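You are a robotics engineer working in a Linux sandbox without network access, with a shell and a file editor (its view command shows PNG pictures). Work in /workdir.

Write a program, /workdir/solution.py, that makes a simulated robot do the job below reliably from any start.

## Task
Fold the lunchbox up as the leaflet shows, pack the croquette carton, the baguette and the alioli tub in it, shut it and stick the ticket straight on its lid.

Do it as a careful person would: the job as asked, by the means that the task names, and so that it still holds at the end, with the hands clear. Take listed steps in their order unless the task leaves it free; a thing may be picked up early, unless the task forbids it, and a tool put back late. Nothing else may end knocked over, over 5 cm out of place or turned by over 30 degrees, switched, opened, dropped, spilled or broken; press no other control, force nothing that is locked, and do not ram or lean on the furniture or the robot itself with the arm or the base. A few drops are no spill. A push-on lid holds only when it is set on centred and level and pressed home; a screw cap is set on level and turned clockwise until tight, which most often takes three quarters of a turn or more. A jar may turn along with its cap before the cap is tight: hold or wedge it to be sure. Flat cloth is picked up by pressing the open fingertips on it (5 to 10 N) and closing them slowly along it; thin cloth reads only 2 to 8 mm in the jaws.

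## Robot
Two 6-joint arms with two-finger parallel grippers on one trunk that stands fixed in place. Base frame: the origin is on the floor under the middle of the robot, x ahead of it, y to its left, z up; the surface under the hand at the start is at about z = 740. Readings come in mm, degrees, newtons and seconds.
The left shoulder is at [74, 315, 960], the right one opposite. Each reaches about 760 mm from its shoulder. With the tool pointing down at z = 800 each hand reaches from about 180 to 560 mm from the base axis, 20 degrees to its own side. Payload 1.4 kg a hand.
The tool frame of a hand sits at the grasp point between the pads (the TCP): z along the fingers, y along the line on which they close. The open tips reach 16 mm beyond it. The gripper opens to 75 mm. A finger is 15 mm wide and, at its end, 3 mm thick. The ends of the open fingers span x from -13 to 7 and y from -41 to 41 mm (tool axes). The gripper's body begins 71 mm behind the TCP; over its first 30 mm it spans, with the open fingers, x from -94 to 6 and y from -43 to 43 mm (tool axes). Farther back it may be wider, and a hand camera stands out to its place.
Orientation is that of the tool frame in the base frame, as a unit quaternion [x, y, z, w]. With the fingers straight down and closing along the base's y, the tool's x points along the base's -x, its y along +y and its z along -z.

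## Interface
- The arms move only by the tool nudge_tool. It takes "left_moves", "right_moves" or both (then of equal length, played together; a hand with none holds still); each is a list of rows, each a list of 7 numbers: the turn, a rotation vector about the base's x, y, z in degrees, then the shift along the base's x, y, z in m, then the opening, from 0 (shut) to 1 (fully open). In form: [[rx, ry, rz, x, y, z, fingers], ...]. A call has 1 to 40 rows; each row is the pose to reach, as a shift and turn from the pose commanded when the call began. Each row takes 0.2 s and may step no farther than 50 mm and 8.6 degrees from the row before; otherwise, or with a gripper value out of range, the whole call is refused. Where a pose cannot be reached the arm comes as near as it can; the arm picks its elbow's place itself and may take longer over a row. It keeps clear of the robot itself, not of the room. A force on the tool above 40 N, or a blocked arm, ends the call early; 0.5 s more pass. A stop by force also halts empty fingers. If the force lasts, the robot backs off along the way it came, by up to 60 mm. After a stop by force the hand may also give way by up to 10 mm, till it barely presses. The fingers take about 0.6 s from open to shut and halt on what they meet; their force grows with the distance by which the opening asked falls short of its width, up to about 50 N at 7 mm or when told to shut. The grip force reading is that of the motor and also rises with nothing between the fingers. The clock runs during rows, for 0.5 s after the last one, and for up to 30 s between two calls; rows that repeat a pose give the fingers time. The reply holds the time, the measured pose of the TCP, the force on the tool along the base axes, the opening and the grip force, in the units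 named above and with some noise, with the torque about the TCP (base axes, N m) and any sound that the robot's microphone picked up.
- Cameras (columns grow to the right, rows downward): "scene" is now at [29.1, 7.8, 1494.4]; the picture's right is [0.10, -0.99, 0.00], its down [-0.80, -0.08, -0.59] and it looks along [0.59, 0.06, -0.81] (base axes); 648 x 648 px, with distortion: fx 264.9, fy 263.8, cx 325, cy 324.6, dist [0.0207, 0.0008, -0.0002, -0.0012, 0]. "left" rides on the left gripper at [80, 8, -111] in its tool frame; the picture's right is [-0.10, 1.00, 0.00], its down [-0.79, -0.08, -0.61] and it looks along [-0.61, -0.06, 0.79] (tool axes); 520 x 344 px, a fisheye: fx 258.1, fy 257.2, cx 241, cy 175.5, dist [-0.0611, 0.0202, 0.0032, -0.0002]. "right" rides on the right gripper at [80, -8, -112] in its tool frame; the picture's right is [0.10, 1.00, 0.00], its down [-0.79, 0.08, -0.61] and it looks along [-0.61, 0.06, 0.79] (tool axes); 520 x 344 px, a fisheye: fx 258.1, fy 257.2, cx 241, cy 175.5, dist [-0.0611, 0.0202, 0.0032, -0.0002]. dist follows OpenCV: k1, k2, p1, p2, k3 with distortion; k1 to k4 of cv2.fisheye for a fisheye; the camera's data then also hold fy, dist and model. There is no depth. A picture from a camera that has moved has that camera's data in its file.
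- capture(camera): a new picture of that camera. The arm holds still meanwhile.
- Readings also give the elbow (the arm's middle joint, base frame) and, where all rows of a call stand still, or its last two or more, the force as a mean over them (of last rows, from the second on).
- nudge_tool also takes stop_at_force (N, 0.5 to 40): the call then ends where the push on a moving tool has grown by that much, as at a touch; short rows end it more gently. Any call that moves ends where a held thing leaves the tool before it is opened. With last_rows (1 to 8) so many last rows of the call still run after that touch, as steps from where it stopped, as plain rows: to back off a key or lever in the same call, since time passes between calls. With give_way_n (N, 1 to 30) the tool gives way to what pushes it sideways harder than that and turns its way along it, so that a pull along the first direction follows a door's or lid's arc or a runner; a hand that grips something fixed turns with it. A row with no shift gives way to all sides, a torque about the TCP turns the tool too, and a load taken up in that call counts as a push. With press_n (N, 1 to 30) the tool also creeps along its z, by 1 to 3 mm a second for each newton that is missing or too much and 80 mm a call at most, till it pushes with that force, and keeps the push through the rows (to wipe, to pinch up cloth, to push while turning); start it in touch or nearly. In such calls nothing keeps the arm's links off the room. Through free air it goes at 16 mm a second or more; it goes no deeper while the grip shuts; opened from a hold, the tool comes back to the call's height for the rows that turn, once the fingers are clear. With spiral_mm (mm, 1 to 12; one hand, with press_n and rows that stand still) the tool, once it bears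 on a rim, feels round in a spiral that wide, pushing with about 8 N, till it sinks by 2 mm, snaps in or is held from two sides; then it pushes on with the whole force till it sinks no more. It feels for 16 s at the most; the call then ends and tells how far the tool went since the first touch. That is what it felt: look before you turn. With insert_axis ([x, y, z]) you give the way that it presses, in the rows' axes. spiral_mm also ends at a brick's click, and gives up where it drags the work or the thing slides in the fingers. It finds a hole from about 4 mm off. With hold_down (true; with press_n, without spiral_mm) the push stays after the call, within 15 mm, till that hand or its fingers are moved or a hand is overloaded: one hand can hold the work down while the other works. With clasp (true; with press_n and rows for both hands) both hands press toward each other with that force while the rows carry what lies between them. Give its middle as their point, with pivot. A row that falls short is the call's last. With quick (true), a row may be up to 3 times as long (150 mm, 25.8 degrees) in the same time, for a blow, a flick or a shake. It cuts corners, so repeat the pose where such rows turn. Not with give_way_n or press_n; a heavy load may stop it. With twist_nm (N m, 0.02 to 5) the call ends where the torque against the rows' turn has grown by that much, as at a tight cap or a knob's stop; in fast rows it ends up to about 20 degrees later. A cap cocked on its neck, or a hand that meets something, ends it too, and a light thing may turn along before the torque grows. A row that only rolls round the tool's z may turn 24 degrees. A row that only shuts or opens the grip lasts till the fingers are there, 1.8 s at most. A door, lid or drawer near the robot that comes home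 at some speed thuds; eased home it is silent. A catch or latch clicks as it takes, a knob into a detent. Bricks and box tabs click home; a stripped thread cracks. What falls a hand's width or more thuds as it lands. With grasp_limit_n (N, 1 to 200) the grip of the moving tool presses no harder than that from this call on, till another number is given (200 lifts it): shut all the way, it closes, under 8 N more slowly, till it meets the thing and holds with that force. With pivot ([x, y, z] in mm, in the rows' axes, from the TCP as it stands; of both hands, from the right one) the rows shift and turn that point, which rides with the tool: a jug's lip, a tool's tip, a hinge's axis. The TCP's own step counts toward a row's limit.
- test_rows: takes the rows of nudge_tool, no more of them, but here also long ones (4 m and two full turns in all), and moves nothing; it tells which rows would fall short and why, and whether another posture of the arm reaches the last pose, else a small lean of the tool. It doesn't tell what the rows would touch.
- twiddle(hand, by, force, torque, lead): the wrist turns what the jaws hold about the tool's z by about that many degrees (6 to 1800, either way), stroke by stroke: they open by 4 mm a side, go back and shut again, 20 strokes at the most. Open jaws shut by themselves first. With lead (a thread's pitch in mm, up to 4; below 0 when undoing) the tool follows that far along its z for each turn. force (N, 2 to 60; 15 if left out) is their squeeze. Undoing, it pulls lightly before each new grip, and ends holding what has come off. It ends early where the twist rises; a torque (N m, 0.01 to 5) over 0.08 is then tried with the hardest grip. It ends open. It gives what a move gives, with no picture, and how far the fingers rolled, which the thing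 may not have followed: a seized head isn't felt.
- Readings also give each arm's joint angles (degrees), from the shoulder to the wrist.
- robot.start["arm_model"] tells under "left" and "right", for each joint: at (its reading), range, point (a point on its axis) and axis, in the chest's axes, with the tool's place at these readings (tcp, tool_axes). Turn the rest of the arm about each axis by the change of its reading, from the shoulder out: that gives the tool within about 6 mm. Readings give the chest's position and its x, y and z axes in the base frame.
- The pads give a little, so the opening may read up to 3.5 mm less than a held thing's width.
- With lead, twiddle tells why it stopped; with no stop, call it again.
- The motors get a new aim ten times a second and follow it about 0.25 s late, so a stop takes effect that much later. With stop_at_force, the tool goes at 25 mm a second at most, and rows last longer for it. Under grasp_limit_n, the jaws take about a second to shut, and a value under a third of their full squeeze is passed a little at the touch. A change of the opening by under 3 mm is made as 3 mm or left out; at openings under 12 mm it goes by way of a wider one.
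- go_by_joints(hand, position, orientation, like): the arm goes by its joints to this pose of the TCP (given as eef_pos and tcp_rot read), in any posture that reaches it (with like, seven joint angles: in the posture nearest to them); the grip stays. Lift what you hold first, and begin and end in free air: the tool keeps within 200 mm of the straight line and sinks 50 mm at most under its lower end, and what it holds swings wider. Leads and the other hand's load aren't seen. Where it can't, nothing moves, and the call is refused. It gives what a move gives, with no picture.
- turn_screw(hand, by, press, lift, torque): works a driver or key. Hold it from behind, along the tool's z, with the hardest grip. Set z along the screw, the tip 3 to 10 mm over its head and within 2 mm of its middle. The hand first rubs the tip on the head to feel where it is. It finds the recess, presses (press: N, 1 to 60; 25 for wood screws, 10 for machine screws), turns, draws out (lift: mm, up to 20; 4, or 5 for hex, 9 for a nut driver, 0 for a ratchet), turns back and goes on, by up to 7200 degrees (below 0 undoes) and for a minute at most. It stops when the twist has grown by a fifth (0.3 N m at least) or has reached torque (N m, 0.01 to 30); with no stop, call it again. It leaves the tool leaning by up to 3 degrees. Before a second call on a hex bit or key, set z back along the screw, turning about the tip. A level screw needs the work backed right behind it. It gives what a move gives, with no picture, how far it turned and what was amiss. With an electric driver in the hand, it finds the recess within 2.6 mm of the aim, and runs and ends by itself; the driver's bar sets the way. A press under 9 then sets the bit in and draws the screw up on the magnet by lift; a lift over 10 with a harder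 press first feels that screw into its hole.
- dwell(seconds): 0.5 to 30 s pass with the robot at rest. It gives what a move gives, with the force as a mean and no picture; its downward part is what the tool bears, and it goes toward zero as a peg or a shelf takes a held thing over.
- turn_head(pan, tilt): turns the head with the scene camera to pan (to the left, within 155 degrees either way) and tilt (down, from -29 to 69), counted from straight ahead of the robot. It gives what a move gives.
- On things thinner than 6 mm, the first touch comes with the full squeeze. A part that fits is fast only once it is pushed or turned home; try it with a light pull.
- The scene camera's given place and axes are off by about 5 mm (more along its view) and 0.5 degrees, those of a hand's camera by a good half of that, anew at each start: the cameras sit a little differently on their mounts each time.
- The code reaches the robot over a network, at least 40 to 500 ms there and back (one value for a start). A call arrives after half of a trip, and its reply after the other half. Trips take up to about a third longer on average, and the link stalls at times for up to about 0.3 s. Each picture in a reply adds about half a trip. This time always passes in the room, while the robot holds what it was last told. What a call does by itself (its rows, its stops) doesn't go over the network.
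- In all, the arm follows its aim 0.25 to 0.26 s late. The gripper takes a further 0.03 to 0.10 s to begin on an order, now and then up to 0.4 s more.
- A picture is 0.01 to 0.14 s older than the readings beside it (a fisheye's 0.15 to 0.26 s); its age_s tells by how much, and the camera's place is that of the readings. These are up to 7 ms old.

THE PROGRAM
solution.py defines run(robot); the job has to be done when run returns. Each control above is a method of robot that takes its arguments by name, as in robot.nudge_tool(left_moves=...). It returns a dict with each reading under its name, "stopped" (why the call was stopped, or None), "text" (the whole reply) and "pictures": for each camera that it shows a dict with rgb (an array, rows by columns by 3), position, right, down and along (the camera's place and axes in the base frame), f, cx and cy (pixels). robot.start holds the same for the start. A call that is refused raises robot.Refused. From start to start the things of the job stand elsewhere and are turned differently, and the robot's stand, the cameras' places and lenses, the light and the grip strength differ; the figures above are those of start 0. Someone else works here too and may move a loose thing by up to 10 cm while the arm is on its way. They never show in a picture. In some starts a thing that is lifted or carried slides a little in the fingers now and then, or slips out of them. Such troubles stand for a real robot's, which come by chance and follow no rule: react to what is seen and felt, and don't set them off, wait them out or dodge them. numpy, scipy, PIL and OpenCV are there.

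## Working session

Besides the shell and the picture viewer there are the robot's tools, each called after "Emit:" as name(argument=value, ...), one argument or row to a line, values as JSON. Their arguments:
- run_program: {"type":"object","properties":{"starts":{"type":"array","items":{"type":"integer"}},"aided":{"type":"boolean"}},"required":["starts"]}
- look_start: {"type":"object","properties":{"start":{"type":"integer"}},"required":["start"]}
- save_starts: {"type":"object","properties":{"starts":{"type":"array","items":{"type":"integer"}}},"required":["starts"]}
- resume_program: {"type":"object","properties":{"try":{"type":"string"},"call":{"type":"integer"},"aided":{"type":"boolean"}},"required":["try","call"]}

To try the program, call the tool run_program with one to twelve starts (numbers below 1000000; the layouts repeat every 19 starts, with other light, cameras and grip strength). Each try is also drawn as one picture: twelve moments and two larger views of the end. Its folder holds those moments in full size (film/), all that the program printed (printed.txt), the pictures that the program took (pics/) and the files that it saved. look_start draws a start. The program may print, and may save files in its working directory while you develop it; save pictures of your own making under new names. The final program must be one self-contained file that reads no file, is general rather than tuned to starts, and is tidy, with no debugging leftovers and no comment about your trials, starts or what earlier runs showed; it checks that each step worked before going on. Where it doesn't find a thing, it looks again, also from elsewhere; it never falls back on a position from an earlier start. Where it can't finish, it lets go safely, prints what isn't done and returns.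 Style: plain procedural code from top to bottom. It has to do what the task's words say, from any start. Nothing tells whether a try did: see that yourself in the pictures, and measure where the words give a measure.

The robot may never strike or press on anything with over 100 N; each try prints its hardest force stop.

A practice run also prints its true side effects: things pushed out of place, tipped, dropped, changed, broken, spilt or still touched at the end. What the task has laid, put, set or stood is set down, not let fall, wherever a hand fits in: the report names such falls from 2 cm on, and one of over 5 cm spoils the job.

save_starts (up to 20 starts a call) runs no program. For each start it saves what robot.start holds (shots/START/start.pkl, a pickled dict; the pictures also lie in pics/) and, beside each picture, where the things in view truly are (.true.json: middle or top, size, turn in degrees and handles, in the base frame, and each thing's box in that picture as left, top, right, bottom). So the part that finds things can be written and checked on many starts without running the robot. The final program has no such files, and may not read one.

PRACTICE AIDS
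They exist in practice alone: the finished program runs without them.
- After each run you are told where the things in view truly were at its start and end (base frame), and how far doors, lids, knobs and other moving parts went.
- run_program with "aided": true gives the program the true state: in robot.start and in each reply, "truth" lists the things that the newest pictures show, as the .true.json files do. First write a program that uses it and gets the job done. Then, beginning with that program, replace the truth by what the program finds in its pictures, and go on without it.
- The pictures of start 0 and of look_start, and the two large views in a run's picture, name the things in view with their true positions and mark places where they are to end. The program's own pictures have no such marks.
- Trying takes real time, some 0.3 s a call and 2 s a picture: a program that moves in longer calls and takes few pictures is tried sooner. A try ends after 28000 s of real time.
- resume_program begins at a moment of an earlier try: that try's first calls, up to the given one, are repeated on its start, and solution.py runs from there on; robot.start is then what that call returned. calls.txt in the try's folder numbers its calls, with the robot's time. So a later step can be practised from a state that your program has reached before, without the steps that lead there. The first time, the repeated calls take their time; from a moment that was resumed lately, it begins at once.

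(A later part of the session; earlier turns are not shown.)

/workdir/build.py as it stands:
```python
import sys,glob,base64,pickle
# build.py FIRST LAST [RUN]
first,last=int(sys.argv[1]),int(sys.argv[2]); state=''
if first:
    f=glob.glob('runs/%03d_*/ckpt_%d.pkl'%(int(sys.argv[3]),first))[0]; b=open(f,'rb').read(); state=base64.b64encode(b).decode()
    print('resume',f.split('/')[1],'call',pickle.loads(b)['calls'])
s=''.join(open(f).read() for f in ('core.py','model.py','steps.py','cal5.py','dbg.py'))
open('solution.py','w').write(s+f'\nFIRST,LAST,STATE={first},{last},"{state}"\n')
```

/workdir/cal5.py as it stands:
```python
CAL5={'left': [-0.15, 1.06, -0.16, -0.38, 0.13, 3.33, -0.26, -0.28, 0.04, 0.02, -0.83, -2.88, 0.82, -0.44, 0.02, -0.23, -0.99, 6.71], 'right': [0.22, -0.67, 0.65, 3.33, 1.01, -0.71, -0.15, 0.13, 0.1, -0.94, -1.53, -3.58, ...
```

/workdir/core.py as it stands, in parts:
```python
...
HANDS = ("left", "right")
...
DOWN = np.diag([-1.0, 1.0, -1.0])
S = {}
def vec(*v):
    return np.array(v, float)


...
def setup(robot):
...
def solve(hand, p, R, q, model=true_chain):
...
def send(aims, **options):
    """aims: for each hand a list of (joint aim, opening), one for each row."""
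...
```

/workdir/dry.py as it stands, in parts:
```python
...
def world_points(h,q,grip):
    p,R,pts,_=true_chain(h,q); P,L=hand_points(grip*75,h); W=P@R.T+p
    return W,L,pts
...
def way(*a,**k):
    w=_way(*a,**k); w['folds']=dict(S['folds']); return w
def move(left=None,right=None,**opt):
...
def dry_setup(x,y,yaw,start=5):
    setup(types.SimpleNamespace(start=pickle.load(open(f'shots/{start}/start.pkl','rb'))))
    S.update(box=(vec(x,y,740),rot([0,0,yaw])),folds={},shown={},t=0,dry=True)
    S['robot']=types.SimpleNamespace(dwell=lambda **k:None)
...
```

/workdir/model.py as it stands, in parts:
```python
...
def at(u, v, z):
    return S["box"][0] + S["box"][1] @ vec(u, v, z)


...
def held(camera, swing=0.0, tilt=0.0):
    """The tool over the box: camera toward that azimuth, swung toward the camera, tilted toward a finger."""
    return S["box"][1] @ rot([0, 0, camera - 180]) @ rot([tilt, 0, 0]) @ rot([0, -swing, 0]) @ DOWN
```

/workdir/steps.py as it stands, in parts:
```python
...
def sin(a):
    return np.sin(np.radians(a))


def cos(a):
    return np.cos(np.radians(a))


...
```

View /workdir/start0/pics/000_scene.png

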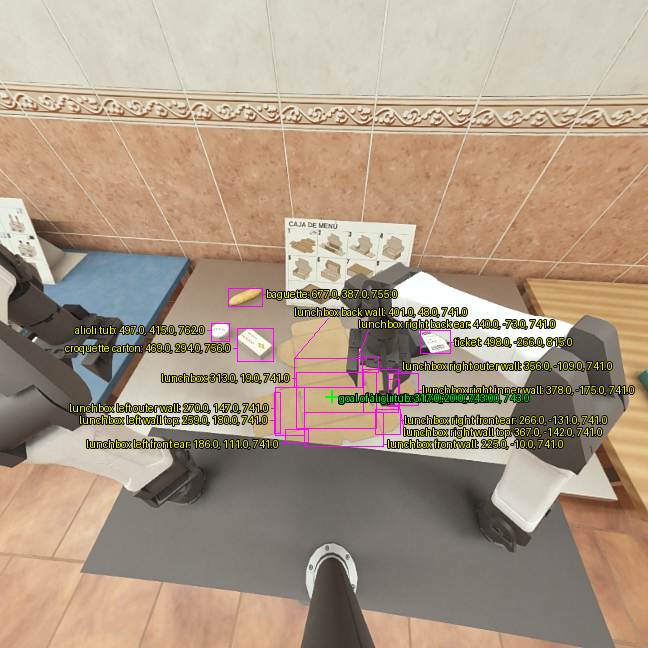

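```bash
cd /workdir && python3 build.py 3 5 32
```

```text
resume 032_start5 call 62
```

Emit:
resume_program(
  try="032_start5",
  call=62,
  aided=true,
)

```text
start 5: the program ran to its end; ended at 191 s after 83 calls; force stops 0; side effects: none; picture: runs/042_start5/film.png
truly, at the start (base frame, mm): lunchbox middle [352.0, 15.0, 741.0], turned -94.0 degrees; croquette carton middle [649.0, 225.0, 756.0], turned -86.0 degrees; lunchbox inside top [356.0, 14.0, 743.0], turned -94.0 degrees; baguette middle [661.0, 354.0, 755.0], turned 151.0 degrees; alioli tub middle [465.0, 390.0, 762.0], turned 42.0 degrees; ticket middle [598.0, -298.0, 815.0], turned -98.0 degrees; lunchbox left inner wall middle [365.0, 218.0, 741.0], turned to 0.0 degrees (shut 90.0, open 0.0); lunchbox right front ear middle [252.0, -107.0, 741.0], turned to -0.0 degrees (shut 90.0, open 0.0); lunchbox left wall top middle [363.0, 184.0, 741.0], turned to 0.0 degrees (shut 90.0, open 0.0); lunchbox left outer wall middle [361.0, 149.0, 741.0], turned to 0.0 degrees (shut 90.0, open 0.0); lunchbox front wall middle [260.0, 21.0, 741.0], turned to 0.0 degrees (shut 90.0, open 0.0); lunchbox right outer wall middle [343.0, -120.0, 741.0], turned to 0.0 degrees (shut 90.0, open 0.0); lunchbox right wall top middle [341.0, -155.0, 741.0], turned to 0.0 degrees (shut 90.0, open 0.0); lunchbox left back ear middle [452.0, 136.0, 741.0], turned to 0.0 degrees (shut 90.0, open 0.0); lunchbox left front ear middle [269.0, 148.0, 741.0], turned to -0.0 degrees (shut 90.0, open 0.0); lunchbox right inner wall middle [339.0, -189.0, 741.0], turned to 0.0 degrees (shut 90.0, open 0.0)
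truly, at the end (base frame, mm): lunchbox middle [394.0, -5.0, 761.0], turned -92.0 degrees; croquette carton middle [649.0, 225.0, 756.0], turned -86.0 degrees; lunchbox inside top [398.0, -5.0, 761.0], turned -92.0 degrees; baguette middle [661.0, 354.0, 755.0], turned 151.0 degrees; alioli tub middle [465.0, 390.0, 762.0], turned 42.0 degrees; ticket middle [598.0, -298.0, 815.0], turned -98.0 degrees; lunchbox front wall middle [333.0, -3.0, 812.0], turned to 67.1 degrees (shut 90.0, open 0.0); lunchbox right front ear middle [328.0, -130.0, 811.0], turned to 0.0 degrees (shut 90.0, open 0.0); lunchbox right outer wall middle [389.0, -140.0, 761.0], turned to 0.3 degrees (shut 90.0, open 0.0); lunchbox right wall top middle [388.0, -175.0, 761.0], turned to -0.0 degrees (shut 90.0, open 0.0); lunchbox right back ear middle [478.0, -120.0, 767.0], turned to 65.3 degrees (shut 90.0, open 0.0); lunchbox right inner wall middle [386.0, -209.0, 762.0], turned to -0.0 degrees (shut 90.0, open 0.0); lunchbox left front ear middle [338.0, 124.0, 811.0], turned to 0.0 degrees (shut 90.0, open 0.0); lunchbox back wall middle [484.0, -9.0, 742.0], turned to 18.5 degrees (shut 90.0, open 0.0); lunchbox left outer wall middle [399.0, 130.0, 761.0], turned to 0.1 degrees (shut 90.0, open 0.0); lunchbox left back ear middle [487.0, 104.0, 766.0], turned to 61.9 degrees (shut 90.0, open 0.0)
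truly, parts that move: lunchbox left inner wall turns from 90 (shut) to 0 (open) degrees: 0 at the start, 0 to 0 on the way, -0 at the end; lunchbox right front ear turns from 90 (shut) to 0 (open) degrees: -0 at the start, -0 to -0 on the way, 0 at the end; lunchbox left wall top turns from 90 (shut) to 0 (open) degrees: 0 at the start, 0 to 0 on the way, -0 at the end; lunchbox left outer wall turns from 90 (shut) to 0 (open) degrees: 0 at the start, 0 to 0.1 on the way, 0.1 at the end; lunchbox front wall turns from 90 (shut) to 0 (open) degrees: 0 at the start, 0 to 126.9 on the way, 67.1 at the end; lunchbox right outer wall turns from 90 (shut) to 0 (open) degrees: 0 at the start, 0 to 1.2 on the way, 0.3 at the end; lunchbox right wall top turns from 90 (shut) to 0 (open) degrees: 0 at the start, 0 to 0 on the way, -0 at the end; lunchbox left back ear turns from 90 (shut) to 0 (open) degrees: 0 at the start, 0 to 62.1 on the way, 61.9 at the end
[  1. -94.   1.] gap 66.0
top t=137 l tip [-83.   86.2  21.1] err [ 0.4  0.9 -2.7] rot 1.4 F [-5.  1. 20.] M [ 15. -55.   5.] gap 60.6
  ## top #100 [398.   -2.2  -1.5]  back=18 front=45 LBE=62 RBE=65
   >> 138.6 stopped in row 3 (left hand): the held thing left the tool; the commanded pose is now the measured one
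  ## at #103 [399.4  -2.   -1.9]  back=18 front=19 LBE=62 RBE=65
shut t=151 l tip [-91.   86.1   2.2] err [-4.9  2.1 -1.1] rot 1.0 F [-2. -0. 26.] M [  7. -90.  -1.] gap 64.2
top t=156 l tip [-79.4  86.4  21.2] err [ 0.4  0.9 -2.1] rot 1.3 F [-3.  0. 21.] M [ 26. -43.   6.] gap 55.2
  ## top #115 [400.6  -2.2  -1.9]  back=18 front=62 LBE=62
===== 5 step_front_crease call 115
  ## at #116 [400.6  -2.2  -1.9]  back=18 front=62 LBE=62 RBE=65
down t=165 r tip [-88.4 -63.1  26. ] err [ -5.9  -7.1 -11.9] rot 3.1 F [ 0. -0.  2.] M [-5. -0.  8.] gap 75.0
  ## down #123 [400.6  -2.3  -2. ]  front=62 LBE=62
gripped t=166 r tip [-79.9 -58.   32.1] err [ 2.6 -2.  -5.8] rot 1.8 F [-0.  1. -0.] M [-12. -28.  -6.] gap 2.4
  ## gripped #125 [399.6  -2.9  -2.6]  front=62 LBE=62 RBE=65
alone t=176 r tip [-79.8 -58.   32.1] err [ 2.7 -2.  -5.8] rot 1.9 F [ 0. -1.  0.] M [-13. -17.  -3.] gap 2.4
  ## alone #129 [399.8  -2.8  -2.8]  back=18 front=62 LBE=62 RBE=65
stroke t=179 r tip [-48.8 -59.4  35.3] err [12.7 -3.4 -8.2] rot 4.0 F [-0. -0.  5.] M [-30. -35.   2.] gap 2.4
  ## stroke #131 [387.6  -2.6  -3.1] tilt 1 back=19 front=86 LBE=62 RBE=65 RO=1
stroke t=181 r tip [-16.4 -58.7  25.6] err [18.1 -2.7 -8.1] rot 4.8 F [ 2.  0. 20.] M [-43.  29.  20.] gap 2.4
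  ## stroke #133 [387.2  -2.8  -3.3]  back=19 front=127 LBE=62 RBE=65
open t=183 r tip [-14.6 -63.2  10.1] err [ 13.4  -7.2 -18.1] rot 4.4 F [-5. -1. 18.] M [-1.  1. -6.] gap 20.1
  ## open #135 [387.6  -3.   -3. ]  back=18 front=127 LBE=62 RBE=65
down t=184 r tip [-19.  -63.3  11.7] err [-3.6 -7.3 -7.1] rot 3.8 F [-0.  0. 19.] M [1. 3. 4.] gap 29.1
  ## down #137 [387.6  -3.   -3. ]  back=18 front=112 LBE=62 RBE=65
down t=186 r tip [-22.9 -63.6   8. ] err [-13.9  -7.6  -4.4] rot 4.1 F [-2.  0. 21.] M [ -2. -12.   8.] gap 29.4
  ## down #139 [387.6  -3.   -3. ]  back=18 front=101 LBE=62 RBE=65
down t=188 r tip [-26.9 -62.5   4.4] err [-20.8  -6.5  -0. ] rot 5.3 F [-1. -0. 25.] M [ -7. -25.   0.] gap 29.7
  ## down #141 [387.6  -3.   -3. ]  back=18 front=92 LBE=62 RBE=65
  ## at #144 [393.8  -5.2  -2.1] tilt 18 back=18 front=67 LBE=62 RBE=65
  ## at #145 [393.8  -5.2  -2.1] tilt 18 back=18 front=67 LBE=62 RBE=65
```

```bash
cd /workdir && python3 tmp/sheet.py 42 r 120 145 3; head -30 runs/042_start5/printed.txt
```

```text
12 pics
===== 3 step_forward call 62
  ## at #63 [420.6   2.3  -2.4]  back=20 LBE=62 RBE=66
dragged t=98 r tip [-66.  -10.9   2.2] err [-1.4 -3.9 -0.8] rot 1.0 F [ 0.  0. 10.] M [-18.   7.  -9.] gap 75.0
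  ## at #73 [397.4  -1.8  -1.4]  back=19 LBE=62 RBE=66
===== 4 step_front_lift call 73
  ## at #74 [397.4  -1.8  -1.4]  back=19 LBE=62 RBE=66
shut t=115 l tip [-94.3  89.    0.6] err [-4.8  5.  -1.5] rot 1.0 F [-0. -0. 24.] M [  1. -83.   1.] gap 66.3
top t=118 l tip [-87.9  87.8  14.7] err [ 1.3  0.3 -2. ] rot 1.5 F [-4.  1. 21.] M [  4. -83.   0.] gap 65.1
  ## top #85 [396.6  -2.2  -1.4]  back=18 front=27 LBE=62 RBE=66
  ## at #88 [397.2  -1.8  -1.5]  back=18 front=7 LBE=62 RBE=66
shut t=133 l tip [-93.4  85.9   2.3] err [-4.3  1.9 -1. ] rot 0.8 F [-2. -1. 24.] M [  1. -94.   1.] gap 66.0
top t=137 l tip [-83.   86.2  21.1] err [ 0.4  0.9 -2.7] rot 1.4 F [-5.  1. 20.] M [ 15. -55.   5.] gap 60.6
  ## top #100 [398.   -2.2  -1.5]  back=18 front=45 LBE=62 RBE=65
   >> 138.6 stopped in row 3 (left hand): the held thing left the tool; the commanded pose is now the measured one
  ## at #103 [399.4  -2.   -1.9]  back=18 front=19 LBE=62 RBE=65
shut t=151 l tip [-91.   86.1   2.2] err [-4.9  2.1 -1.1] rot 1.0 F [-2. -0. 26.] M [  7. -90.  -1.] gap 64.2
top t=156 l tip [-79.4  86.4  21.2] err [ 0.4  0.9 -2.1] rot 1.3 F [-3.  0. 21.] M [ 26. -43.   6.] gap 55.2
  ## top #115 [400.6  -2.2  -1.9]  back=18 front=62 LBE=62
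===== 5 step_front_crease call 115
  ## at #116 [400.6  -2.2  -1.9]  back=18 front=62 LBE=62 RBE=65
down t=165 r tip [-88.4 -63.1  26. ] err [ -5.9  -7.1 -11.9] rot 3.1 F [ 0. -0.  2.] M [-5. -0.  8.] gap 75.0
  ## down #123 [400.6  -2.3  -2. ]  front=62 LBE=62
gripped t=166 r tip [-79.9 -58.   32.1] err [ 2.6 -2.  -5.8] rot 1.8 F [-0.  1. -0.] M [-12. -28.  -6.] gap 2.4
  ## gripped #125 [399.6  -2.9  -2.6]  front=62 LBE=62 RBE=65
alone t=176 r tip [-79.8 -58.   32.1] err [ 2.7 -2.  -5.8] rot 1.9 F [ 0. -1.  0.] M [-13. -17.  -3.] gap 2.4
  ## alone #129 [399.8  -2.8  -2.8]  back=18 front=62 LBE=62 RBE=65
stroke t=179 r tip [-48.8 -59.4  35.3] err [12.7 -3.4 -8.2] rot 4.0 F [-0. -0.  5.] M [-30. -35.   2.] gap 2.4
  ## stroke #131 [387.6  -2.6  -3.1] tilt 1 back=19 front=86 LBE=62 RBE=65 RO=1
stroke t=181 r tip [-16.4 -58.7  25.6] err [18.1 -2.7 -8.1] rot 4.8 F [ 2.  0. 20.] M [-43.  29.  20.] gap 2.4
  ## stroke #133 [387.2  -2.8  -3.3]  back=19 front=127 LBE=62 RBE=65Traceback (most recent call last):
  File "/workdir/tmp/sheet.py", line 20, in <module>
    cv2.imwrite('tmp/a.png',np.vstack([np.hstack(ims[i:i+cols]) for i in range(0,len(ims),cols)]))
                            ~~~~~~~~~^^^^^^^^^^^^^^^^^^^^^^^^^^^^^^^^^^^^^^^^^^^^^^^^^^^^^^^^^^^^
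    return _nx.concatenate(arrs, 0, dtype=dtype, casting=casting)
           ~~~~~~~~~~~~~~~^^^^^^^^^^^^^^^^^^^^^^^^^^^^^^^^^^^^^^^
ValueError: need at least one array to concatenate
```

View /workdir/runs/042_start5/film.png

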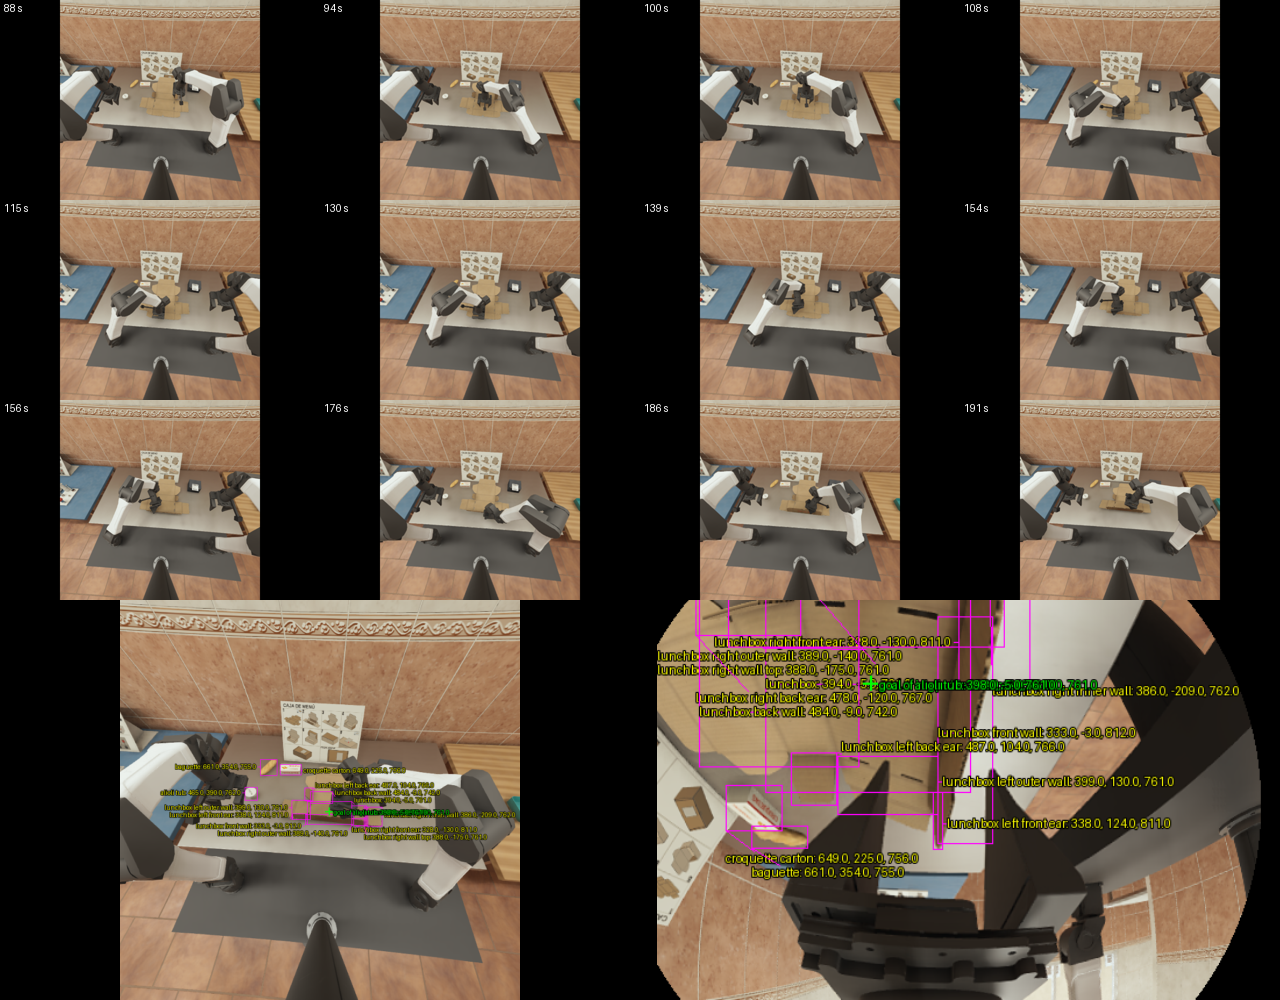

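```bash
cd /workdir && cat > tmp/r1.py <<'E'
import sys
for f in ('core.py','model.py','steps.py','dry.py'): exec(open(f).read())
for X in (340,390):
 for yaw in (0,-15):
  dry_setup(X,0,yaw)
  print('X',X,'yaw',yaw)
  for hand,az,v in (('right',270,-56),):
    for swing in (20,30,40,50,60):
        q=solve(hand,at(-61,v,45),held(az,swing,0),np.array([30,30,90,40,80,-30.]))[0]; out=[]
        for lean in (0,20,40,50,60,70,80):
            a=90+lean
            p=at(-61.5-42*cos(a),v,1.5+42*sin(a)); R=held(az,swing,lean)
            q,m=solve(hand,p,R,q)
            W,L,_=world_points(hand,q,0.04); k=L!='tip'
            out.append(f"{lean}:{m:.0f}/{W[k,2].min()-740:.0f}")
        print(hand,swing,' '.join(out),q.round())
E
python3 tmp/r1.py
```

```text
X 340 yaw 0
right 20 0:0/56 20:0/49 40:0/37 50:15/22 60:163/-19 70:162/-35 80:187/-46 [ 26.  97.  11.  86.  42. -77.]
right 30 0:0/54 20:0/48 40:0/36 50:0/28 60:69/-12 70:179/-31 80:220/-45 [ 23.  93.  19.  84.  35. -77.]
right 40 0:0/52 20:0/46 40:0/34 50:0/27 60:7/7 70:168/-54 80:159/-81 [ 20. 102.  11.  86.  28. -76.]
right 50 0:0/49 20:0/40 40:0/27 50:0/18 60:0/5 70:45/-33 80:173/-95 [ 18. 102.  14.  86.  22. -77.]
right 60 0:0/20 20:0/14 40:0/6 50:0/1 60:0/-4 70:0/-15 80:82/-80 [ 16.  90.  52.  86.  15. -79.]
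X 340 yaw -15
right 20 0:0/56 20:0/49 40:0/37 50:0/30 60:0/17 70:131/-40 80:203/-60 [ 23.  96.  21.  86.  31. -73.]
right 30 0:0/54 20:0/48 40:0/36 50:0/28 60:0/14 70:17/-13 80:180/-80 [ 21. 100.  18.  86.  25. -72.]
right 40 0:0/52 20:0/46 40:0/34 50:0/27 60:0/10 70:0/-8 80:56/-54 [ 18.  87.  57.  86.  18. -72.]
right 50 0:0/49 20:0/40 40:0/27 50:0/18 60:0/5 70:0/-11 80:0/-28 [ 16.  77.  78.  77.  10. -60.]
right 60 0:0/20 20:0/14 40:0/6 50:0/1 60:0/-4 70:0/-15 80:0/-30 [ 15.  63. 110.   8.   5.  -9.]
X 390 yaw 0
right 20 0:0/56 20:0/49 40:0/37 50:109/3 60:126/-11 70:148/-24 80:168/-36 [ 23.  95.  12.  86.  43. -74.]
right 30 0:0/54 20:0/48 40:0/36 50:64/6 60:129/-12 70:155/-23 80:176/-40 [ 21.  98.   7.  86.  37. -75.]
right 40 0:0/52 20:0/46 40:0/34 50:0/27 60:140/-8 70:148/-29 80:158/-48 [ 18.  92.  27.  84.  29. -70.]
right 50 0:0/49 20:0/40 40:0/27 50:0/18 60:37/-13 70:143/-48 80:168/-71 [ 16.  96.  23.  84.  23. -73.]
right 60 0:0/20 20:0/14 40:0/6 50:0/1 60:0/-4 70:72/-58 80:132/-95 [ 14. 105.  10.  86.  15. -70.]
X 390 yaw -15
right 20 0:0/56 20:0/49 40:0/37 50:0/30 60:128/-9 70:167/-20 80:187/-45 [ 21.  94.  19.  83.  32. -71.]
right 30 0:0/54 20:0/48 40:0/36 50:0/28 60:0/14 70:140/-27 80:158/-57 [ 18.  94.  26.  85.  26. -68.]
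right 40 0:0/52 20:0/46 40:0/34 50:0/27 60:0/10 70:22/-18 80:116/-84 [ 16. 102.  16.  86.  19. -68.]
right 50 0:0/49 20:0/40 40:0/27 50:0/18 60:0/5 70:0/-11 80:44/-49 [ 14.  89.  50.  86.  12. -65.]
right 60 0:0/20 20:0/14 40:0/6 50:0/1 60:0/-4 70:0/-15 80:0/-30 [ 13.  71.  86.  43.   5. -29.]
```

```bash
cd /workdir && ls runs/042_start5 runs/042_start5/pics | head -60; sed -n 1,12p runs/042_start5/calls.txt | cut -c1-300; ls tmp | head -80
```

```text
runs/042_start5:
calls.txt
ckpt_4.pkl
ckpt_5.pkl
ckpt_6.pkl
film
film.png
pics
printed.txt
solution.py

runs/042_start5/pics:
081_right.json
081_right.png
082_scene.json
082_scene.png
094_right.json
094_right.png
095_scene.json
095_scene.png
108_left.json
108_left.png
112_left.json
112_left.png
125_left.json
125_left.png
129_left.json
129_left.png
143_left.json
143_left.png
144_scene.json
144_scene.png
152_right.json
152_right.png
154_right.json
154_right.png
159_right.json
159_right.png
161_right.json
161_right.png
163_right.json
163_right.png
165_right.json
165_right.png
167_right.json
167_right.png
170_right.json
170_right.png
172_right.json
172_right.png
175_right.json
175_right.png
176_scene.json
176_scene.png
1 0.1 s capture
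2 2.9 s nudge_tool
3 3.8 s nudge_tool
4 4.5 s nudge_tool
5 5.3 s nudge_tool
6 6.7 s nudge_tool
7 7.9 s nudge_tool
8 9.5 s nudge_tool
9 11.5 s nudge_tool
10 11.6 s capture
11 11.7 s capture
12 13.3 s nudge_tool
a.png
all0.png
all1.png
armfit.pkl
armfit.py
b.png
calfit.pkl
d.py
fit0.py
k.py
lay.py
m.py
r.py
r1.py
sheet.py
steps_main.py
steps_old1.py
steps_old2.py
t.py
```

```bash
cd /workdir && cat > tmp/tour.py <<'E'
import pickle
def run(robot):
    setup(robot); S['box']=(vec(0,0,740),np.eye(3)); data=[]
    go=lambda l,r: move(left=l,right=r)
    go([way(vec(300,260,950),DOWN)],[way(vec(300,-260,950),DOWN)])
    for x,az,sw,ti in ((300,180,0,0),(420,180,0,0),(420,180,25,0),(420,180,50,0),(520,180,35,0),(360,180,10,25),(360,180,10,-20),(360,230,10,0),(360,260,0,0),(360,260,26,0),(350,260,26,-28),(340,260,35,35),(400,260,50,-10),(360,180,0,0),(360,140,10,0),(360,100,0,20)):
        ways=[]
        for s in (1,-1):
            ways.append([way(vec(x,s*220,900),held(180-s*(az-180),sw,-s*ti if az==180 else (ti if s<0 else -ti)),speed=250)])
        try:
            if not go(*ways): print('short',x,az,sw,ti); continue
        except RuntimeError: print('miss',x,az,sw,ti); continue
        rec={h:[S[h]['goal'].copy()] for h in HANDS}
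        sg=np.array([1,1,-1,1,1,1])
        for k in (1,-1):
            ok=send({h:[(np.clip(S[h]['goal']+k*sg*d*np.array([.5,.8,.8,1,1,1]),S[h]['limits'][:,0]+.5,S[h]['limits'][:,1]-.5),1.0) for d in (4,4,4,3,2,1,0,0,0)] for h in HANDS})
            for h in HANDS: rec[h].append(S[h]['q'].copy()); rec[h].append(np.r_[S['last'][h+'_contact_force'],S['last'][h+'_moment']])
        if ok: data.append(rec)
    pickle.dump((data,{h:S[h] for h in HANDS}),open('tour.pkl','wb'))
E
cat core.py model.py tmp/tour.py > solution.py; python3 - <<'E'
import sys
for f in ('core.py','model.py','steps.py','dry.py'): exec(open(f).read())
dry_setup(0,0,0)
for s,h in ((1,'left'),(-1,'right')):
    q=solve(h,vec(300,s*260,950),DOWN,S[h]['q'])[0]
    for x,az,sw,ti in ((300,180,0,0),(420,180,0,0),(420,180,25,0),(420,180,50,0),(520,180,35,0),(360,180,10,25),(360,180,10,-20),(360,230,10,0),(360,260,0,0),(360,260,26,0),(350,260,26,-28),(340,260,35,35),(400,260,50,-10),(360,180,0,0),(360,140,10,0),(360,100,0,20)):
        q,m=solve(h,vec(x,s*220,900),held(180-s*(az-180),sw,-s*ti if az==180 else (ti if s<0 else -ti)),q); print(h,x,az,sw,ti,round(m),q.round())
E
```

```text
left 300 180 0 0 0 [ 16.   7. 112.  61.  90.  16.]
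left 420 180 0 0 0 [11. 33. 77. 70. 90. 11.]
left 420 180 25 0 0 [ 14.   9. 111.  36.  96.  13.]
left 420 180 50 0 0 [ 18.  -8. 140.  -1. 104.  12.]
left 520 180 35 0 0 [12. 21. 98. 26. 97.  9.]
left 360 180 10 25 0 [  0.   8. 113.  47.  65.   5.]
left 360 180 10 -20 0 [ 25.  17. 101.  61. 112.  23.]
left 360 230 10 0 0 [ 16.  10. 108.  54.  84. -33.]
left 360 260 0 0 0 [ 22.  15. 103.  63.  90. -58.]
left 360 260 26 0 0 [  8.   5. 114.  52.  65. -70.]
left 350 260 26 -28 0 [ 16. -21. 144.  21.  78. -67.]
left 340 260 35 35 10 [ -1.  33.  88.  86.  50. -80.]
left 400 260 50 -10 0 [ -5.   5. 122.  36.  41. -82.]
left 360 180 0 0 0 [13. 19. 96. 64. 90. 13.]
left 360 140 10 0 0 [ 13.  10. 108.  57.  98.  53.]
left 360 100 0 20 0 [  6.  -8. 130.  38.  89.  86.]
right 300 180 0 0 0 [ 16.   7. 112.  61.  90.  16.]
right 420 180 0 0 0 [11. 33. 77. 70. 90. 11.]
right 420 180 25 0 0 [ 14.   9. 111.  36.  96.  13.]
right 420 180 50 0 0 [ 18.  -8. 140.  -1. 104.  12.]
right 520 180 35 0 0 [12. 21. 98. 26. 97.  9.]
right 360 180 10 25 0 [  0.   8. 114.  47.  65.   5.]
right 360 180 10 -20 0 [ 25.  17. 101.  61. 112.  23.]
right 360 230 10 0 0 [ 16.  10. 108.  54.  84. -33.]
right 360 260 0 0 0 [ 22.  15. 103.  63.  90. -58.]
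right 360 260 26 0 0 [  8.   5. 114.  52.  65. -70.]
right 350 260 26 -28 0 [ 16. -21. 144.  21.  78. -67.]
right 340 260 35 35 10 [ -1.  33.  88.  86.  50. -80.]
right 400 260 50 -10 0 [ -5.   5. 122.  36.  41. -82.]
right 360 180 0 0 0 [13. 19. 96. 64. 90. 13.]
right 360 140 10 0 0 [ 13.  10. 108.  57.  98.  53.]
right 360 100 0 20 0 [  6.  -8. 130.  38.  89.  86.]
```

Emit:
run_program(
  starts=[5,6,7,8],
  aided=true,
)

```text
start 5: the program ran to its end; ended at 108 s after 49 calls; force stops 0; side effects: none; picture: runs/043_start5/film.png
truly, at the start (base frame, mm): lunchbox middle [352.0, 15.0, 741.0], turned -94.0 degrees; croquette carton middle [649.0, 225.0, 756.0], turned -86.0 degrees; lunchbox inside top [356.0, 14.0, 743.0], turned -94.0 degrees; baguette middle [661.0, 354.0, 755.0], turned 151.0 degrees; alioli tub middle [465.0, 390.0, 762.0], turned 42.0 degrees; ticket middle [598.0, -298.0, 815.0], turned -98.0 degrees; lunchbox left inner wall middle [365.0, 218.0, 741.0], turned to 0.0 degrees (shut 90.0, open 0.0); lunchbox right front ear middle [252.0, -107.0, 741.0], turned to -0.0 degrees (shut 90.0, open 0.0); lunchbox left wall top middle [363.0, 184.0, 741.0], turned to 0.0 degrees (shut 90.0, open 0.0); lunchbox left outer wall middle [361.0, 149.0, 741.0], turned to 0.0 degrees (shut 90.0, open 0.0); lunchbox front wall middle [260.0, 21.0, 741.0], turned to 0.0 degrees (shut 90.0, open 0.0); lunchbox right outer wall middle [343.0, -120.0, 741.0], turned to 0.0 degrees (shut 90.0, open 0.0); lunchbox right wall top middle [341.0, -155.0, 741.0], turned to 0.0 degrees (shut 90.0, open 0.0); lunchbox left back ear middle [452.0, 136.0, 741.0], turned to 0.0 degrees (shut 90.0, open 0.0); lunchbox left front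 ear middle [269.0, 148.0, 741.0], turned to -0.0 degrees (shut 90.0, open 0.0); lunchbox right inner wall middle [339.0, -189.0, 741.0], turned to 0.0 degrees (shut 90.0, open 0.0)
truly, at the end (base frame, mm): lunchbox middle [352.0, 15.0, 741.0], turned -94.0 degrees; croquette carton middle [649.0, 225.0, 756.0], turned -86.0 degrees; lunchbox inside top [356.0, 14.0, 743.0], turned -94.0 degrees; baguette middle [661.0, 354.0, 755.0], turned 151.0 degrees; alioli tub middle [465.0, 390.0, 762.0], turned 42.0 degrees; ticket middle [598.0, -298.0, 815.0], turned -98.0 degrees; lunchbox right inner wall middle [339.0, -189.0, 741.0], turned to 0.0 degrees (shut 90.0, open 0.0); lunchbox left inner wall middle [365.0, 218.0, 741.0], turned to 0.0 degrees (shut 90.0, open 0.0); lunchbox right wall top middle [341.0, -155.0, 741.0], turned to 0.0 degrees (shut 90.0, open 0.0); lunchbox left wall top middle [363.0, 184.0, 741.0], turned to 0.0 degrees (shut 90.0, open 0.0); lunchbox left outer wall middle [361.0, 149.0, 741.0], turned to 0.0 degrees (shut 90.0, open 0.0); lunchbox right outer wall middle [343.0, -120.0, 741.0], turned to 0.0 degrees (shut 90.0, open 0.0); lunchbox left front ear middle [269.0, 148.0, 741.0], turned to -0.0 degrees (shut 90.0, open 0.0); lunchbox right back ear middle [435.0, -118.0, 741.0], turned to 0.0 degrees (shut 90.0, open 0.0); lunchbox left back ear middle [452.0, 136.0, 741.0], turned to 0.0 degrees (shut 90.0, open 0.0); lunchbox right front ear middle [252.0, -107.0, 741.0], turned to -0.0 degrees (shut 90.0, open 0.0)
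truly, parts that move: lunchbox left inner wall turns from 90 (shut) to 0 (open) degrees: 0 at the start, 0 to 0 on the way, 0 at the end; lunchbox right front ear turns from 90 (shut) to 0 (open) degrees: -0 at the start, -0 to -0 on the way, -0 at the end; lunchbox left wall top turns from 90 (shut) to 0 (open) degrees: 0 at the start, 0 to 0 on the way, 0 at the end; lunchbox left outer wall turns from 90 (shut) to 0 (open) degrees: 0 at the start, 0 to 0 on the way, 0 at the end; lunchbox front wall turns from 90 (shut) to 0 (open) degrees: 0 at the start, 0 to 0 on the way, 0 at the end; lunchbox right outer wall turns from 90 (shut) to 0 (open) degrees: 0 at the start, 0 to 0 on the way, 0 at the end; lunchbox right wall top turns from 90 (shut) to 0 (open) degrees: 0 at the start, 0 to 0 on the way, 0 at the end; lunchbox left back ear turns from 90 (shut) to 0 (open) degrees: 0 at the start, 0 to 0 on the way, 0 at the end
MISS left 10 [340. 220. 900.] [ -1.  33.  88.  86.  50. -80.]
MISS right 10 [ 340. -220.  900.] [ -1.  33.  88.  86.  50. -80.]

start 6: the program ran to its end; ended at 111 s after 49 calls; force stops 0; side effects: none; picture: runs/043_start6/film.png
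truly, at the start (base frame, mm): lunchbox middle [313.0, -139.0, 741.0], turned -78.0 degrees; croquette carton middle [693.0, 183.0, 756.0], turned -104.0 degrees; lunchbox inside top [317.0, -138.0, 743.0], turned -78.0 degrees; baguette middle [461.0, 197.0, 755.0], turned -85.0 degrees; alioli tub middle [425.0, 331.0, 762.0], turned 35.0 degrees; ticket middle [395.0, -450.0, 815.0], turned -113.0 degrees; lunchbox front wall middle [222.0, -158.0, 741.0], turned to 0.0 degrees (shut 90.0, open 0.0); lunchbox back wall middle [404.0, -120.0, 741.0], turned to -0.0 degrees (shut 90.0, open 0.0); lunchbox left outer wall middle [286.0, -7.0, 741.0], turned to 0.0 degrees (shut 90.0, open 0.0); lunchbox right outer wall middle [341.0, -271.0, 741.0], turned to 0.0 degrees (shut 90.0, open 0.0); lunchbox left front ear middle [198.0, -33.0, 741.0], turned to -0.0 degrees (shut 90.0, open 0.0); lunchbox left back ear middle [377.0, 4.0, 741.0], turned to 0.0 degrees (shut 90.0, open 0.0); lunchbox left wall top middle [279.0, 27.0, 741.0], turned to 0.0 degrees (shut 90.0, open 0.0); lunchbox right front ear middle [249.0, -282.0, 741.0], turned to -0.0 degrees (shut 90.0, open 0.0); lunchbox right back ear middle [429.0, -245.0, 741.0], turned to 0.0 degrees (shut 90.0, open 0.0); lunchbox right wall top middle [348.0, -305.0, 741.0], turned to 0.0 degrees (shut 90.0, open 0.0)
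truly, at the end (base frame, mm): lunchbox middle [313.0, -139.0, 741.0], turned -78.0 degrees; croquette carton middle [693.0, 183.0, 756.0], turned -104.0 degrees; lunchbox inside top [317.0, -138.0, 743.0], turned -78.0 degrees; baguette middle [461.0, 197.0, 755.0], turned -85.0 degrees; alioli tub middle [425.0, 331.0, 762.0], turned 35.0 degrees; ticket middle [395.0, -450.0, 815.0], turned -113.0 degrees; lunchbox right outer wall middle [341.0, -271.0, 741.0], turned to 0.0 degrees (shut 90.0, open 0.0); lunchbox right back ear middle [429.0, -245.0, 741.0], turned to 0.0 degrees (shut 90.0, open 0.0); lunchbox right wall top middle [348.0, -305.0, 741.0], turned to 0.0 degrees (shut 90.0, open 0.0); lunchbox right inner wall middle [355.0, -339.0, 741.0], turned to 0.0 degrees (shut 90.0, open 0.0); lunchbox back wall middle [404.0, -120.0, 741.0], turned to -0.0 degrees (shut 90.0, open 0.0); lunchbox right front ear middle [249.0, -282.0, 741.0], turned to -0.0 degrees (shut 90.0, open 0.0); lunchbox front wall middle [222.0, -158.0, 741.0], turned to 0.0 degrees (shut 90.0, open 0.0); lunchbox right lid wing middle [518.0, -215.0, 741.0], turned to 0.0 degrees (shut 90.0, open 0.0); lunchbox left inner wall middle [272.0, 61.0, 741.0], turned to 0.0 degrees (shut 90.0, open 0.0); lunchbox lid middle [494.0, -102.0, 741.0], turned to -0.0 degrees (shut 90.0, open 0.0)
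truly, parts that move: lunchbox front wall turns from 90 (shut) to 0 (open) degrees: 0 at the start, 0 to 0 on the way, 0 at the end; lunchbox back wall turns from 90 (shut) to 0 (open) degrees: -0 at the start, -0 to -0 on the way, -0 at the end; lunchbox left outer wall turns from 90 (shut) to 0 (open) degrees: 0 at the start, 0 to 0 on the way, 0 at the end; lunchbox right outer wall turns from 90 (shut) to 0 (open) degrees: 0 at the start, 0 to 0 on the way, 0 at the end; lunchbox left front ear turns from 90 (shut) to 0 (open) degrees: -0 at the start, -0 to -0 on the way, -0 at the end; lunchbox left back ear turns from 90 (shut) to 0 (open) degrees: 0 at the start, 0 to 0 on the way, 0 at the end; lunchbox left wall top turns from 90 (shut) to 0 (open) degrees: 0 at the start, 0 to 0 on the way, 0 at the end; lunchbox right front ear turns from 90 (shut) to 0 (open) degrees: -0 at the start, -0 to -0 on the way, -0 at the end
MISS left 10 [340. 220. 900.] [ -1.  33.  88.  86.  50. -80.]
MISS right 10 [ 340. -220.  900.] [ -1.  33.  88.  86.  50. -80.]

start 7: the program ran to its end; ended at 116 s after 49 calls; force stops 0; side effects: none; picture: runs/043_start7/film.png
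truly, at the start (base frame, mm): lunchbox middle [400.0, -27.0, 741.0], turned -106.0 degrees; croquette carton middle [625.0, 211.0, 756.0], turned 168.0 degrees; lunchbox inside top [404.0, -28.0, 743.0], turned -106.0 degrees; baguette middle [545.0, 324.0, 755.0], turned 168.0 degrees; alioli tub middle [486.0, 490.0, 762.0], turned -43.0 degrees; ticket middle [486.0, -320.0, 815.0], turned -81.0 degrees; lunchbox right front ear middle [277.0, -124.0, 741.0], turned to -0.0 degrees (shut 90.0, open 0.0); lunchbox front wall middle [311.0, -1.0, 741.0], turned to 0.0 degrees (shut 90.0, open 0.0); lunchbox right outer wall middle [363.0, -156.0, 741.0], turned to 0.0 degrees (shut 90.0, open 0.0); lunchbox right wall top middle [354.0, -190.0, 741.0], turned to 0.0 degrees (shut 90.0, open 0.0); lunchbox right inner wall middle [344.0, -223.0, 741.0], turned to 0.0 degrees (shut 90.0, open 0.0); lunchbox right back ear middle [454.0, -174.0, 741.0], turned to 0.0 degrees (shut 90.0, open 0.0); lunchbox back wall middle [490.0, -52.0, 741.0], turned to -0.0 degrees (shut 90.0, open 0.0); lunchbox left front ear middle [347.0, 121.0, 741.0], turned to -0.0 degrees (shut 90.0, open 0.0); lunchbox left outer wall middle [437.0, 103.0, 741.0], turned to 0.0 degrees (shut 90.0, open 0.0); lunchbox right lid wing middle [547.0, -188.0, 741.0], turned to 0.0 degrees (shut 90.0, open 0.0)
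truly, at the end (base frame, mm): lunchbox middle [400.0, -27.0, 741.0], turned -106.0 degrees; croquette carton middle [625.0, 211.0, 756.0], turned 168.0 degrees; lunchbox inside top [404.0, -28.0, 743.0], turned -106.0 degrees; baguette middle [545.0, 324.0, 755.0], turned 168.0 degrees; alioli tub middle [486.0, 490.0, 762.0], turned -43.0 degrees; ticket middle [486.0, -320.0, 815.0], turned -81.0 degrees; lunchbox right inner wall middle [344.0, -223.0, 741.0], turned to 0.0 degrees (shut 90.0, open 0.0); lunchbox right wall top middle [354.0, -190.0, 741.0], turned to 0.0 degrees (shut 90.0, open 0.0); lunchbox right outer wall middle [363.0, -156.0, 741.0], turned to 0.0 degrees (shut 90.0, open 0.0); lunchbox left front ear middle [347.0, 121.0, 741.0], turned to -0.0 degrees (shut 90.0, open 0.0); lunchbox right back ear middle [454.0, -174.0, 741.0], turned to 0.0 degrees (shut 90.0, open 0.0); lunchbox left inner wall middle [456.0, 170.0, 741.0], turned to 0.0 degrees (shut 90.0, open 0.0); lunchbox right front ear middle [277.0, -124.0, 741.0], turned to -0.0 degrees (shut 90.0, open 0.0); lunchbox left wall top middle [447.0, 137.0, 741.0], turned to 0.0 degrees (shut 90.0, open 0.0); lunchbox left outer wall middle [437.0, 103.0, 741.0], turned to 0.0 degrees (shut 90.0, open 0.0); label feeder middle [528.0, -313.0, 777.0], turned -81.0 degrees
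truly, parts that move: lunchbox right front ear turns from 90 (shut) to 0 (open) degrees: -0 at the start, -0 to -0 on the way, -0 at the end; lunchbox front wall turns from 90 (shut) to 0 (open) degrees: 0 at the start, 0 to 0 on the way, 0 at the end; lunchbox right outer wall turns from 90 (shut) to 0 (open) degrees: 0 at the start, 0 to 0 on the way, 0 at the end; lunchbox right wall top turns from 90 (shut) to 0 (open) degrees: 0 at the start, 0 to 0 on the way, 0 at the end; lunchbox right inner wall turns from 90 (shut) to 0 (open) degrees: 0 at the start, 0 to 0 on the way, 0 at the end; lunchbox right back ear turns from 90 (shut) to 0 (open) degrees: 0 at the start, 0 to 0 on the way, 0 at the end; lunchbox back wall turns from 90 (shut) to 0 (open) degrees: -0 at the start, -0 to -0 on the way, -0 at the end; lunchbox left front ear turns from 90 (shut) to 0 (open) degrees: -0 at the start, -0 to -0 on the way, -0 at the end
MISS left 10 [340. 220. 900.] [ -1.  33.  88.  86.  50. -80.]
MISS right 10 [ 340. -220.  900.] [ -1.  33.  88.  86.  50. -80.]

start 8: the program ran to its end; ended at 124 s after 49 calls; force stops 0; side effects: none; picture: runs/043_start8/film.png
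truly, at the start (base frame, mm): lunchbox middle [432.0, -19.0, 741.0], turned -64.0 degrees; croquette carton middle [712.0, 230.0, 756.0], turned -166.0 degrees; lunchbox inside top [435.0, -17.0, 743.0], turned -64.0 degrees; baguette middle [501.0, 314.0, 755.0], turned -2.0 degrees; alioli tub middle [672.0, 366.0, 762.0], turned -1.0 degrees; ticket middle [652.0, -394.0, 815.0], turned -103.0 degrees; lunchbox right front ear middle [404.0, -173.0, 741.0], turned to -0.0 degrees (shut 90.0, open 0.0); lunchbox left inner wall middle [343.0, 165.0, 741.0], turned to 0.0 degrees (shut 90.0, open 0.0); lunchbox right inner wall middle [520.0, -203.0, 741.0], turned to 0.0 degrees (shut 90.0, open 0.0); lunchbox right wall top middle [505.0, -172.0, 741.0], turned to 0.0 degrees (shut 90.0, open 0.0); lunchbox left wall top middle [358.0, 134.0, 741.0], turned to 0.0 degrees (shut 90.0, open 0.0); lunchbox right outer wall middle [490.0, -140.0, 741.0], turned to 0.0 degrees (shut 90.0, open 0.0)
truly, at the end (base frame, mm): lunchbox middle [432.0, -19.0, 741.0], turned -64.0 degrees; croquette carton middle [712.0, 230.0, 756.0], turned -166.0 degrees; lunchbox inside top [435.0, -17.0, 743.0], turned -64.0 degrees; baguette middle [501.0, 314.0, 755.0], turned -2.0 degrees; alioli tub middle [672.0, 366.0, 762.0], turned -1.0 degrees; ticket middle [652.0, -394.0, 815.0], turned -103.0 degrees; lunchbox left inner wall middle [343.0, 165.0, 741.0], turned to 0.0 degrees (shut 90.0, open 0.0); lunchbox right front ear middle [404.0, -173.0, 741.0], turned to -0.0 degrees (shut 90.0, open 0.0); lunchbox left wall top middle [358.0, 134.0, 741.0], turned to 0.0 degrees (shut 90.0, open 0.0); lunchbox left outer wall middle [373.0, 103.0, 741.0], turned to 0.0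 degrees (shut 90.0, open 0.0); lunchbox left back ear middle [459.0, 136.0, 741.0], turned to 0.0 degrees (shut 90.0, open 0.0); lunchbox right outer wall middle [490.0, -140.0, 741.0], turned to 0.0 degrees (shut 90.0, open 0.0); lunchbox right wall top middle [505.0, -172.0, 741.0], turned to 0.0 degrees (shut 90.0, open 0.0); lunchbox front wall middle [348.0, -59.0, 741.0], turned to 0.0 degrees (shut 90.0, open 0.0); lunchbox right inner wall middle [520.0, -203.0, 741.0], turned to 0.0 degrees (shut 90.0, open 0.0); lunchbox left front ear middle [294.0, 57.0, 741.0], turned to -0.0 degrees (shut 90.0, open 0.0)
truly, parts that move: lunchbox right front ear turns from 90 (shut) to 0 (open) degrees: -0 at the start, -0 to -0 on the way, -0 at the end; lunchbox left inner wall turns from 90 (shut) to 0 (open) degrees: 0 at the start, 0 to 0 on the way, 0 at the end; lunchbox right inner wall turns from 90 (shut) to 0 (open) degrees: 0 at the start, 0 to 0 on the way, 0 at the end; lunchbox right wall top turns from 90 (shut) to 0 (open) degrees: 0 at the start, 0 to 0 on the way, 0 at the end; lunchbox left wall top turns from 90 (shut) to 0 (open) degrees: 0 at the start, 0 to 0 on the way, 0 at the end; lunchbox right outer wall turns from 90 (shut) to 0 (open) degrees: 0 at the start, 0 to 0 on the way, 0 at the end; lunchbox left outer wall turns from 90 (shut) to 0 (open) degrees: 0 at the start, 0 to 0 on the way, 0 at the end; lunchbox left front ear turns from 90 (shut) to 0 (open) degrees: -0 at the start, -0 to -0 on the way, -0 at the end
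MISS left 10 [340. 220. 900.] [ -1.  33.  88.  86.  50. -80.]
MISS right 10 [ 340. -220.  900.] [ -1.  33.  88.  86.  50. -80.]
```

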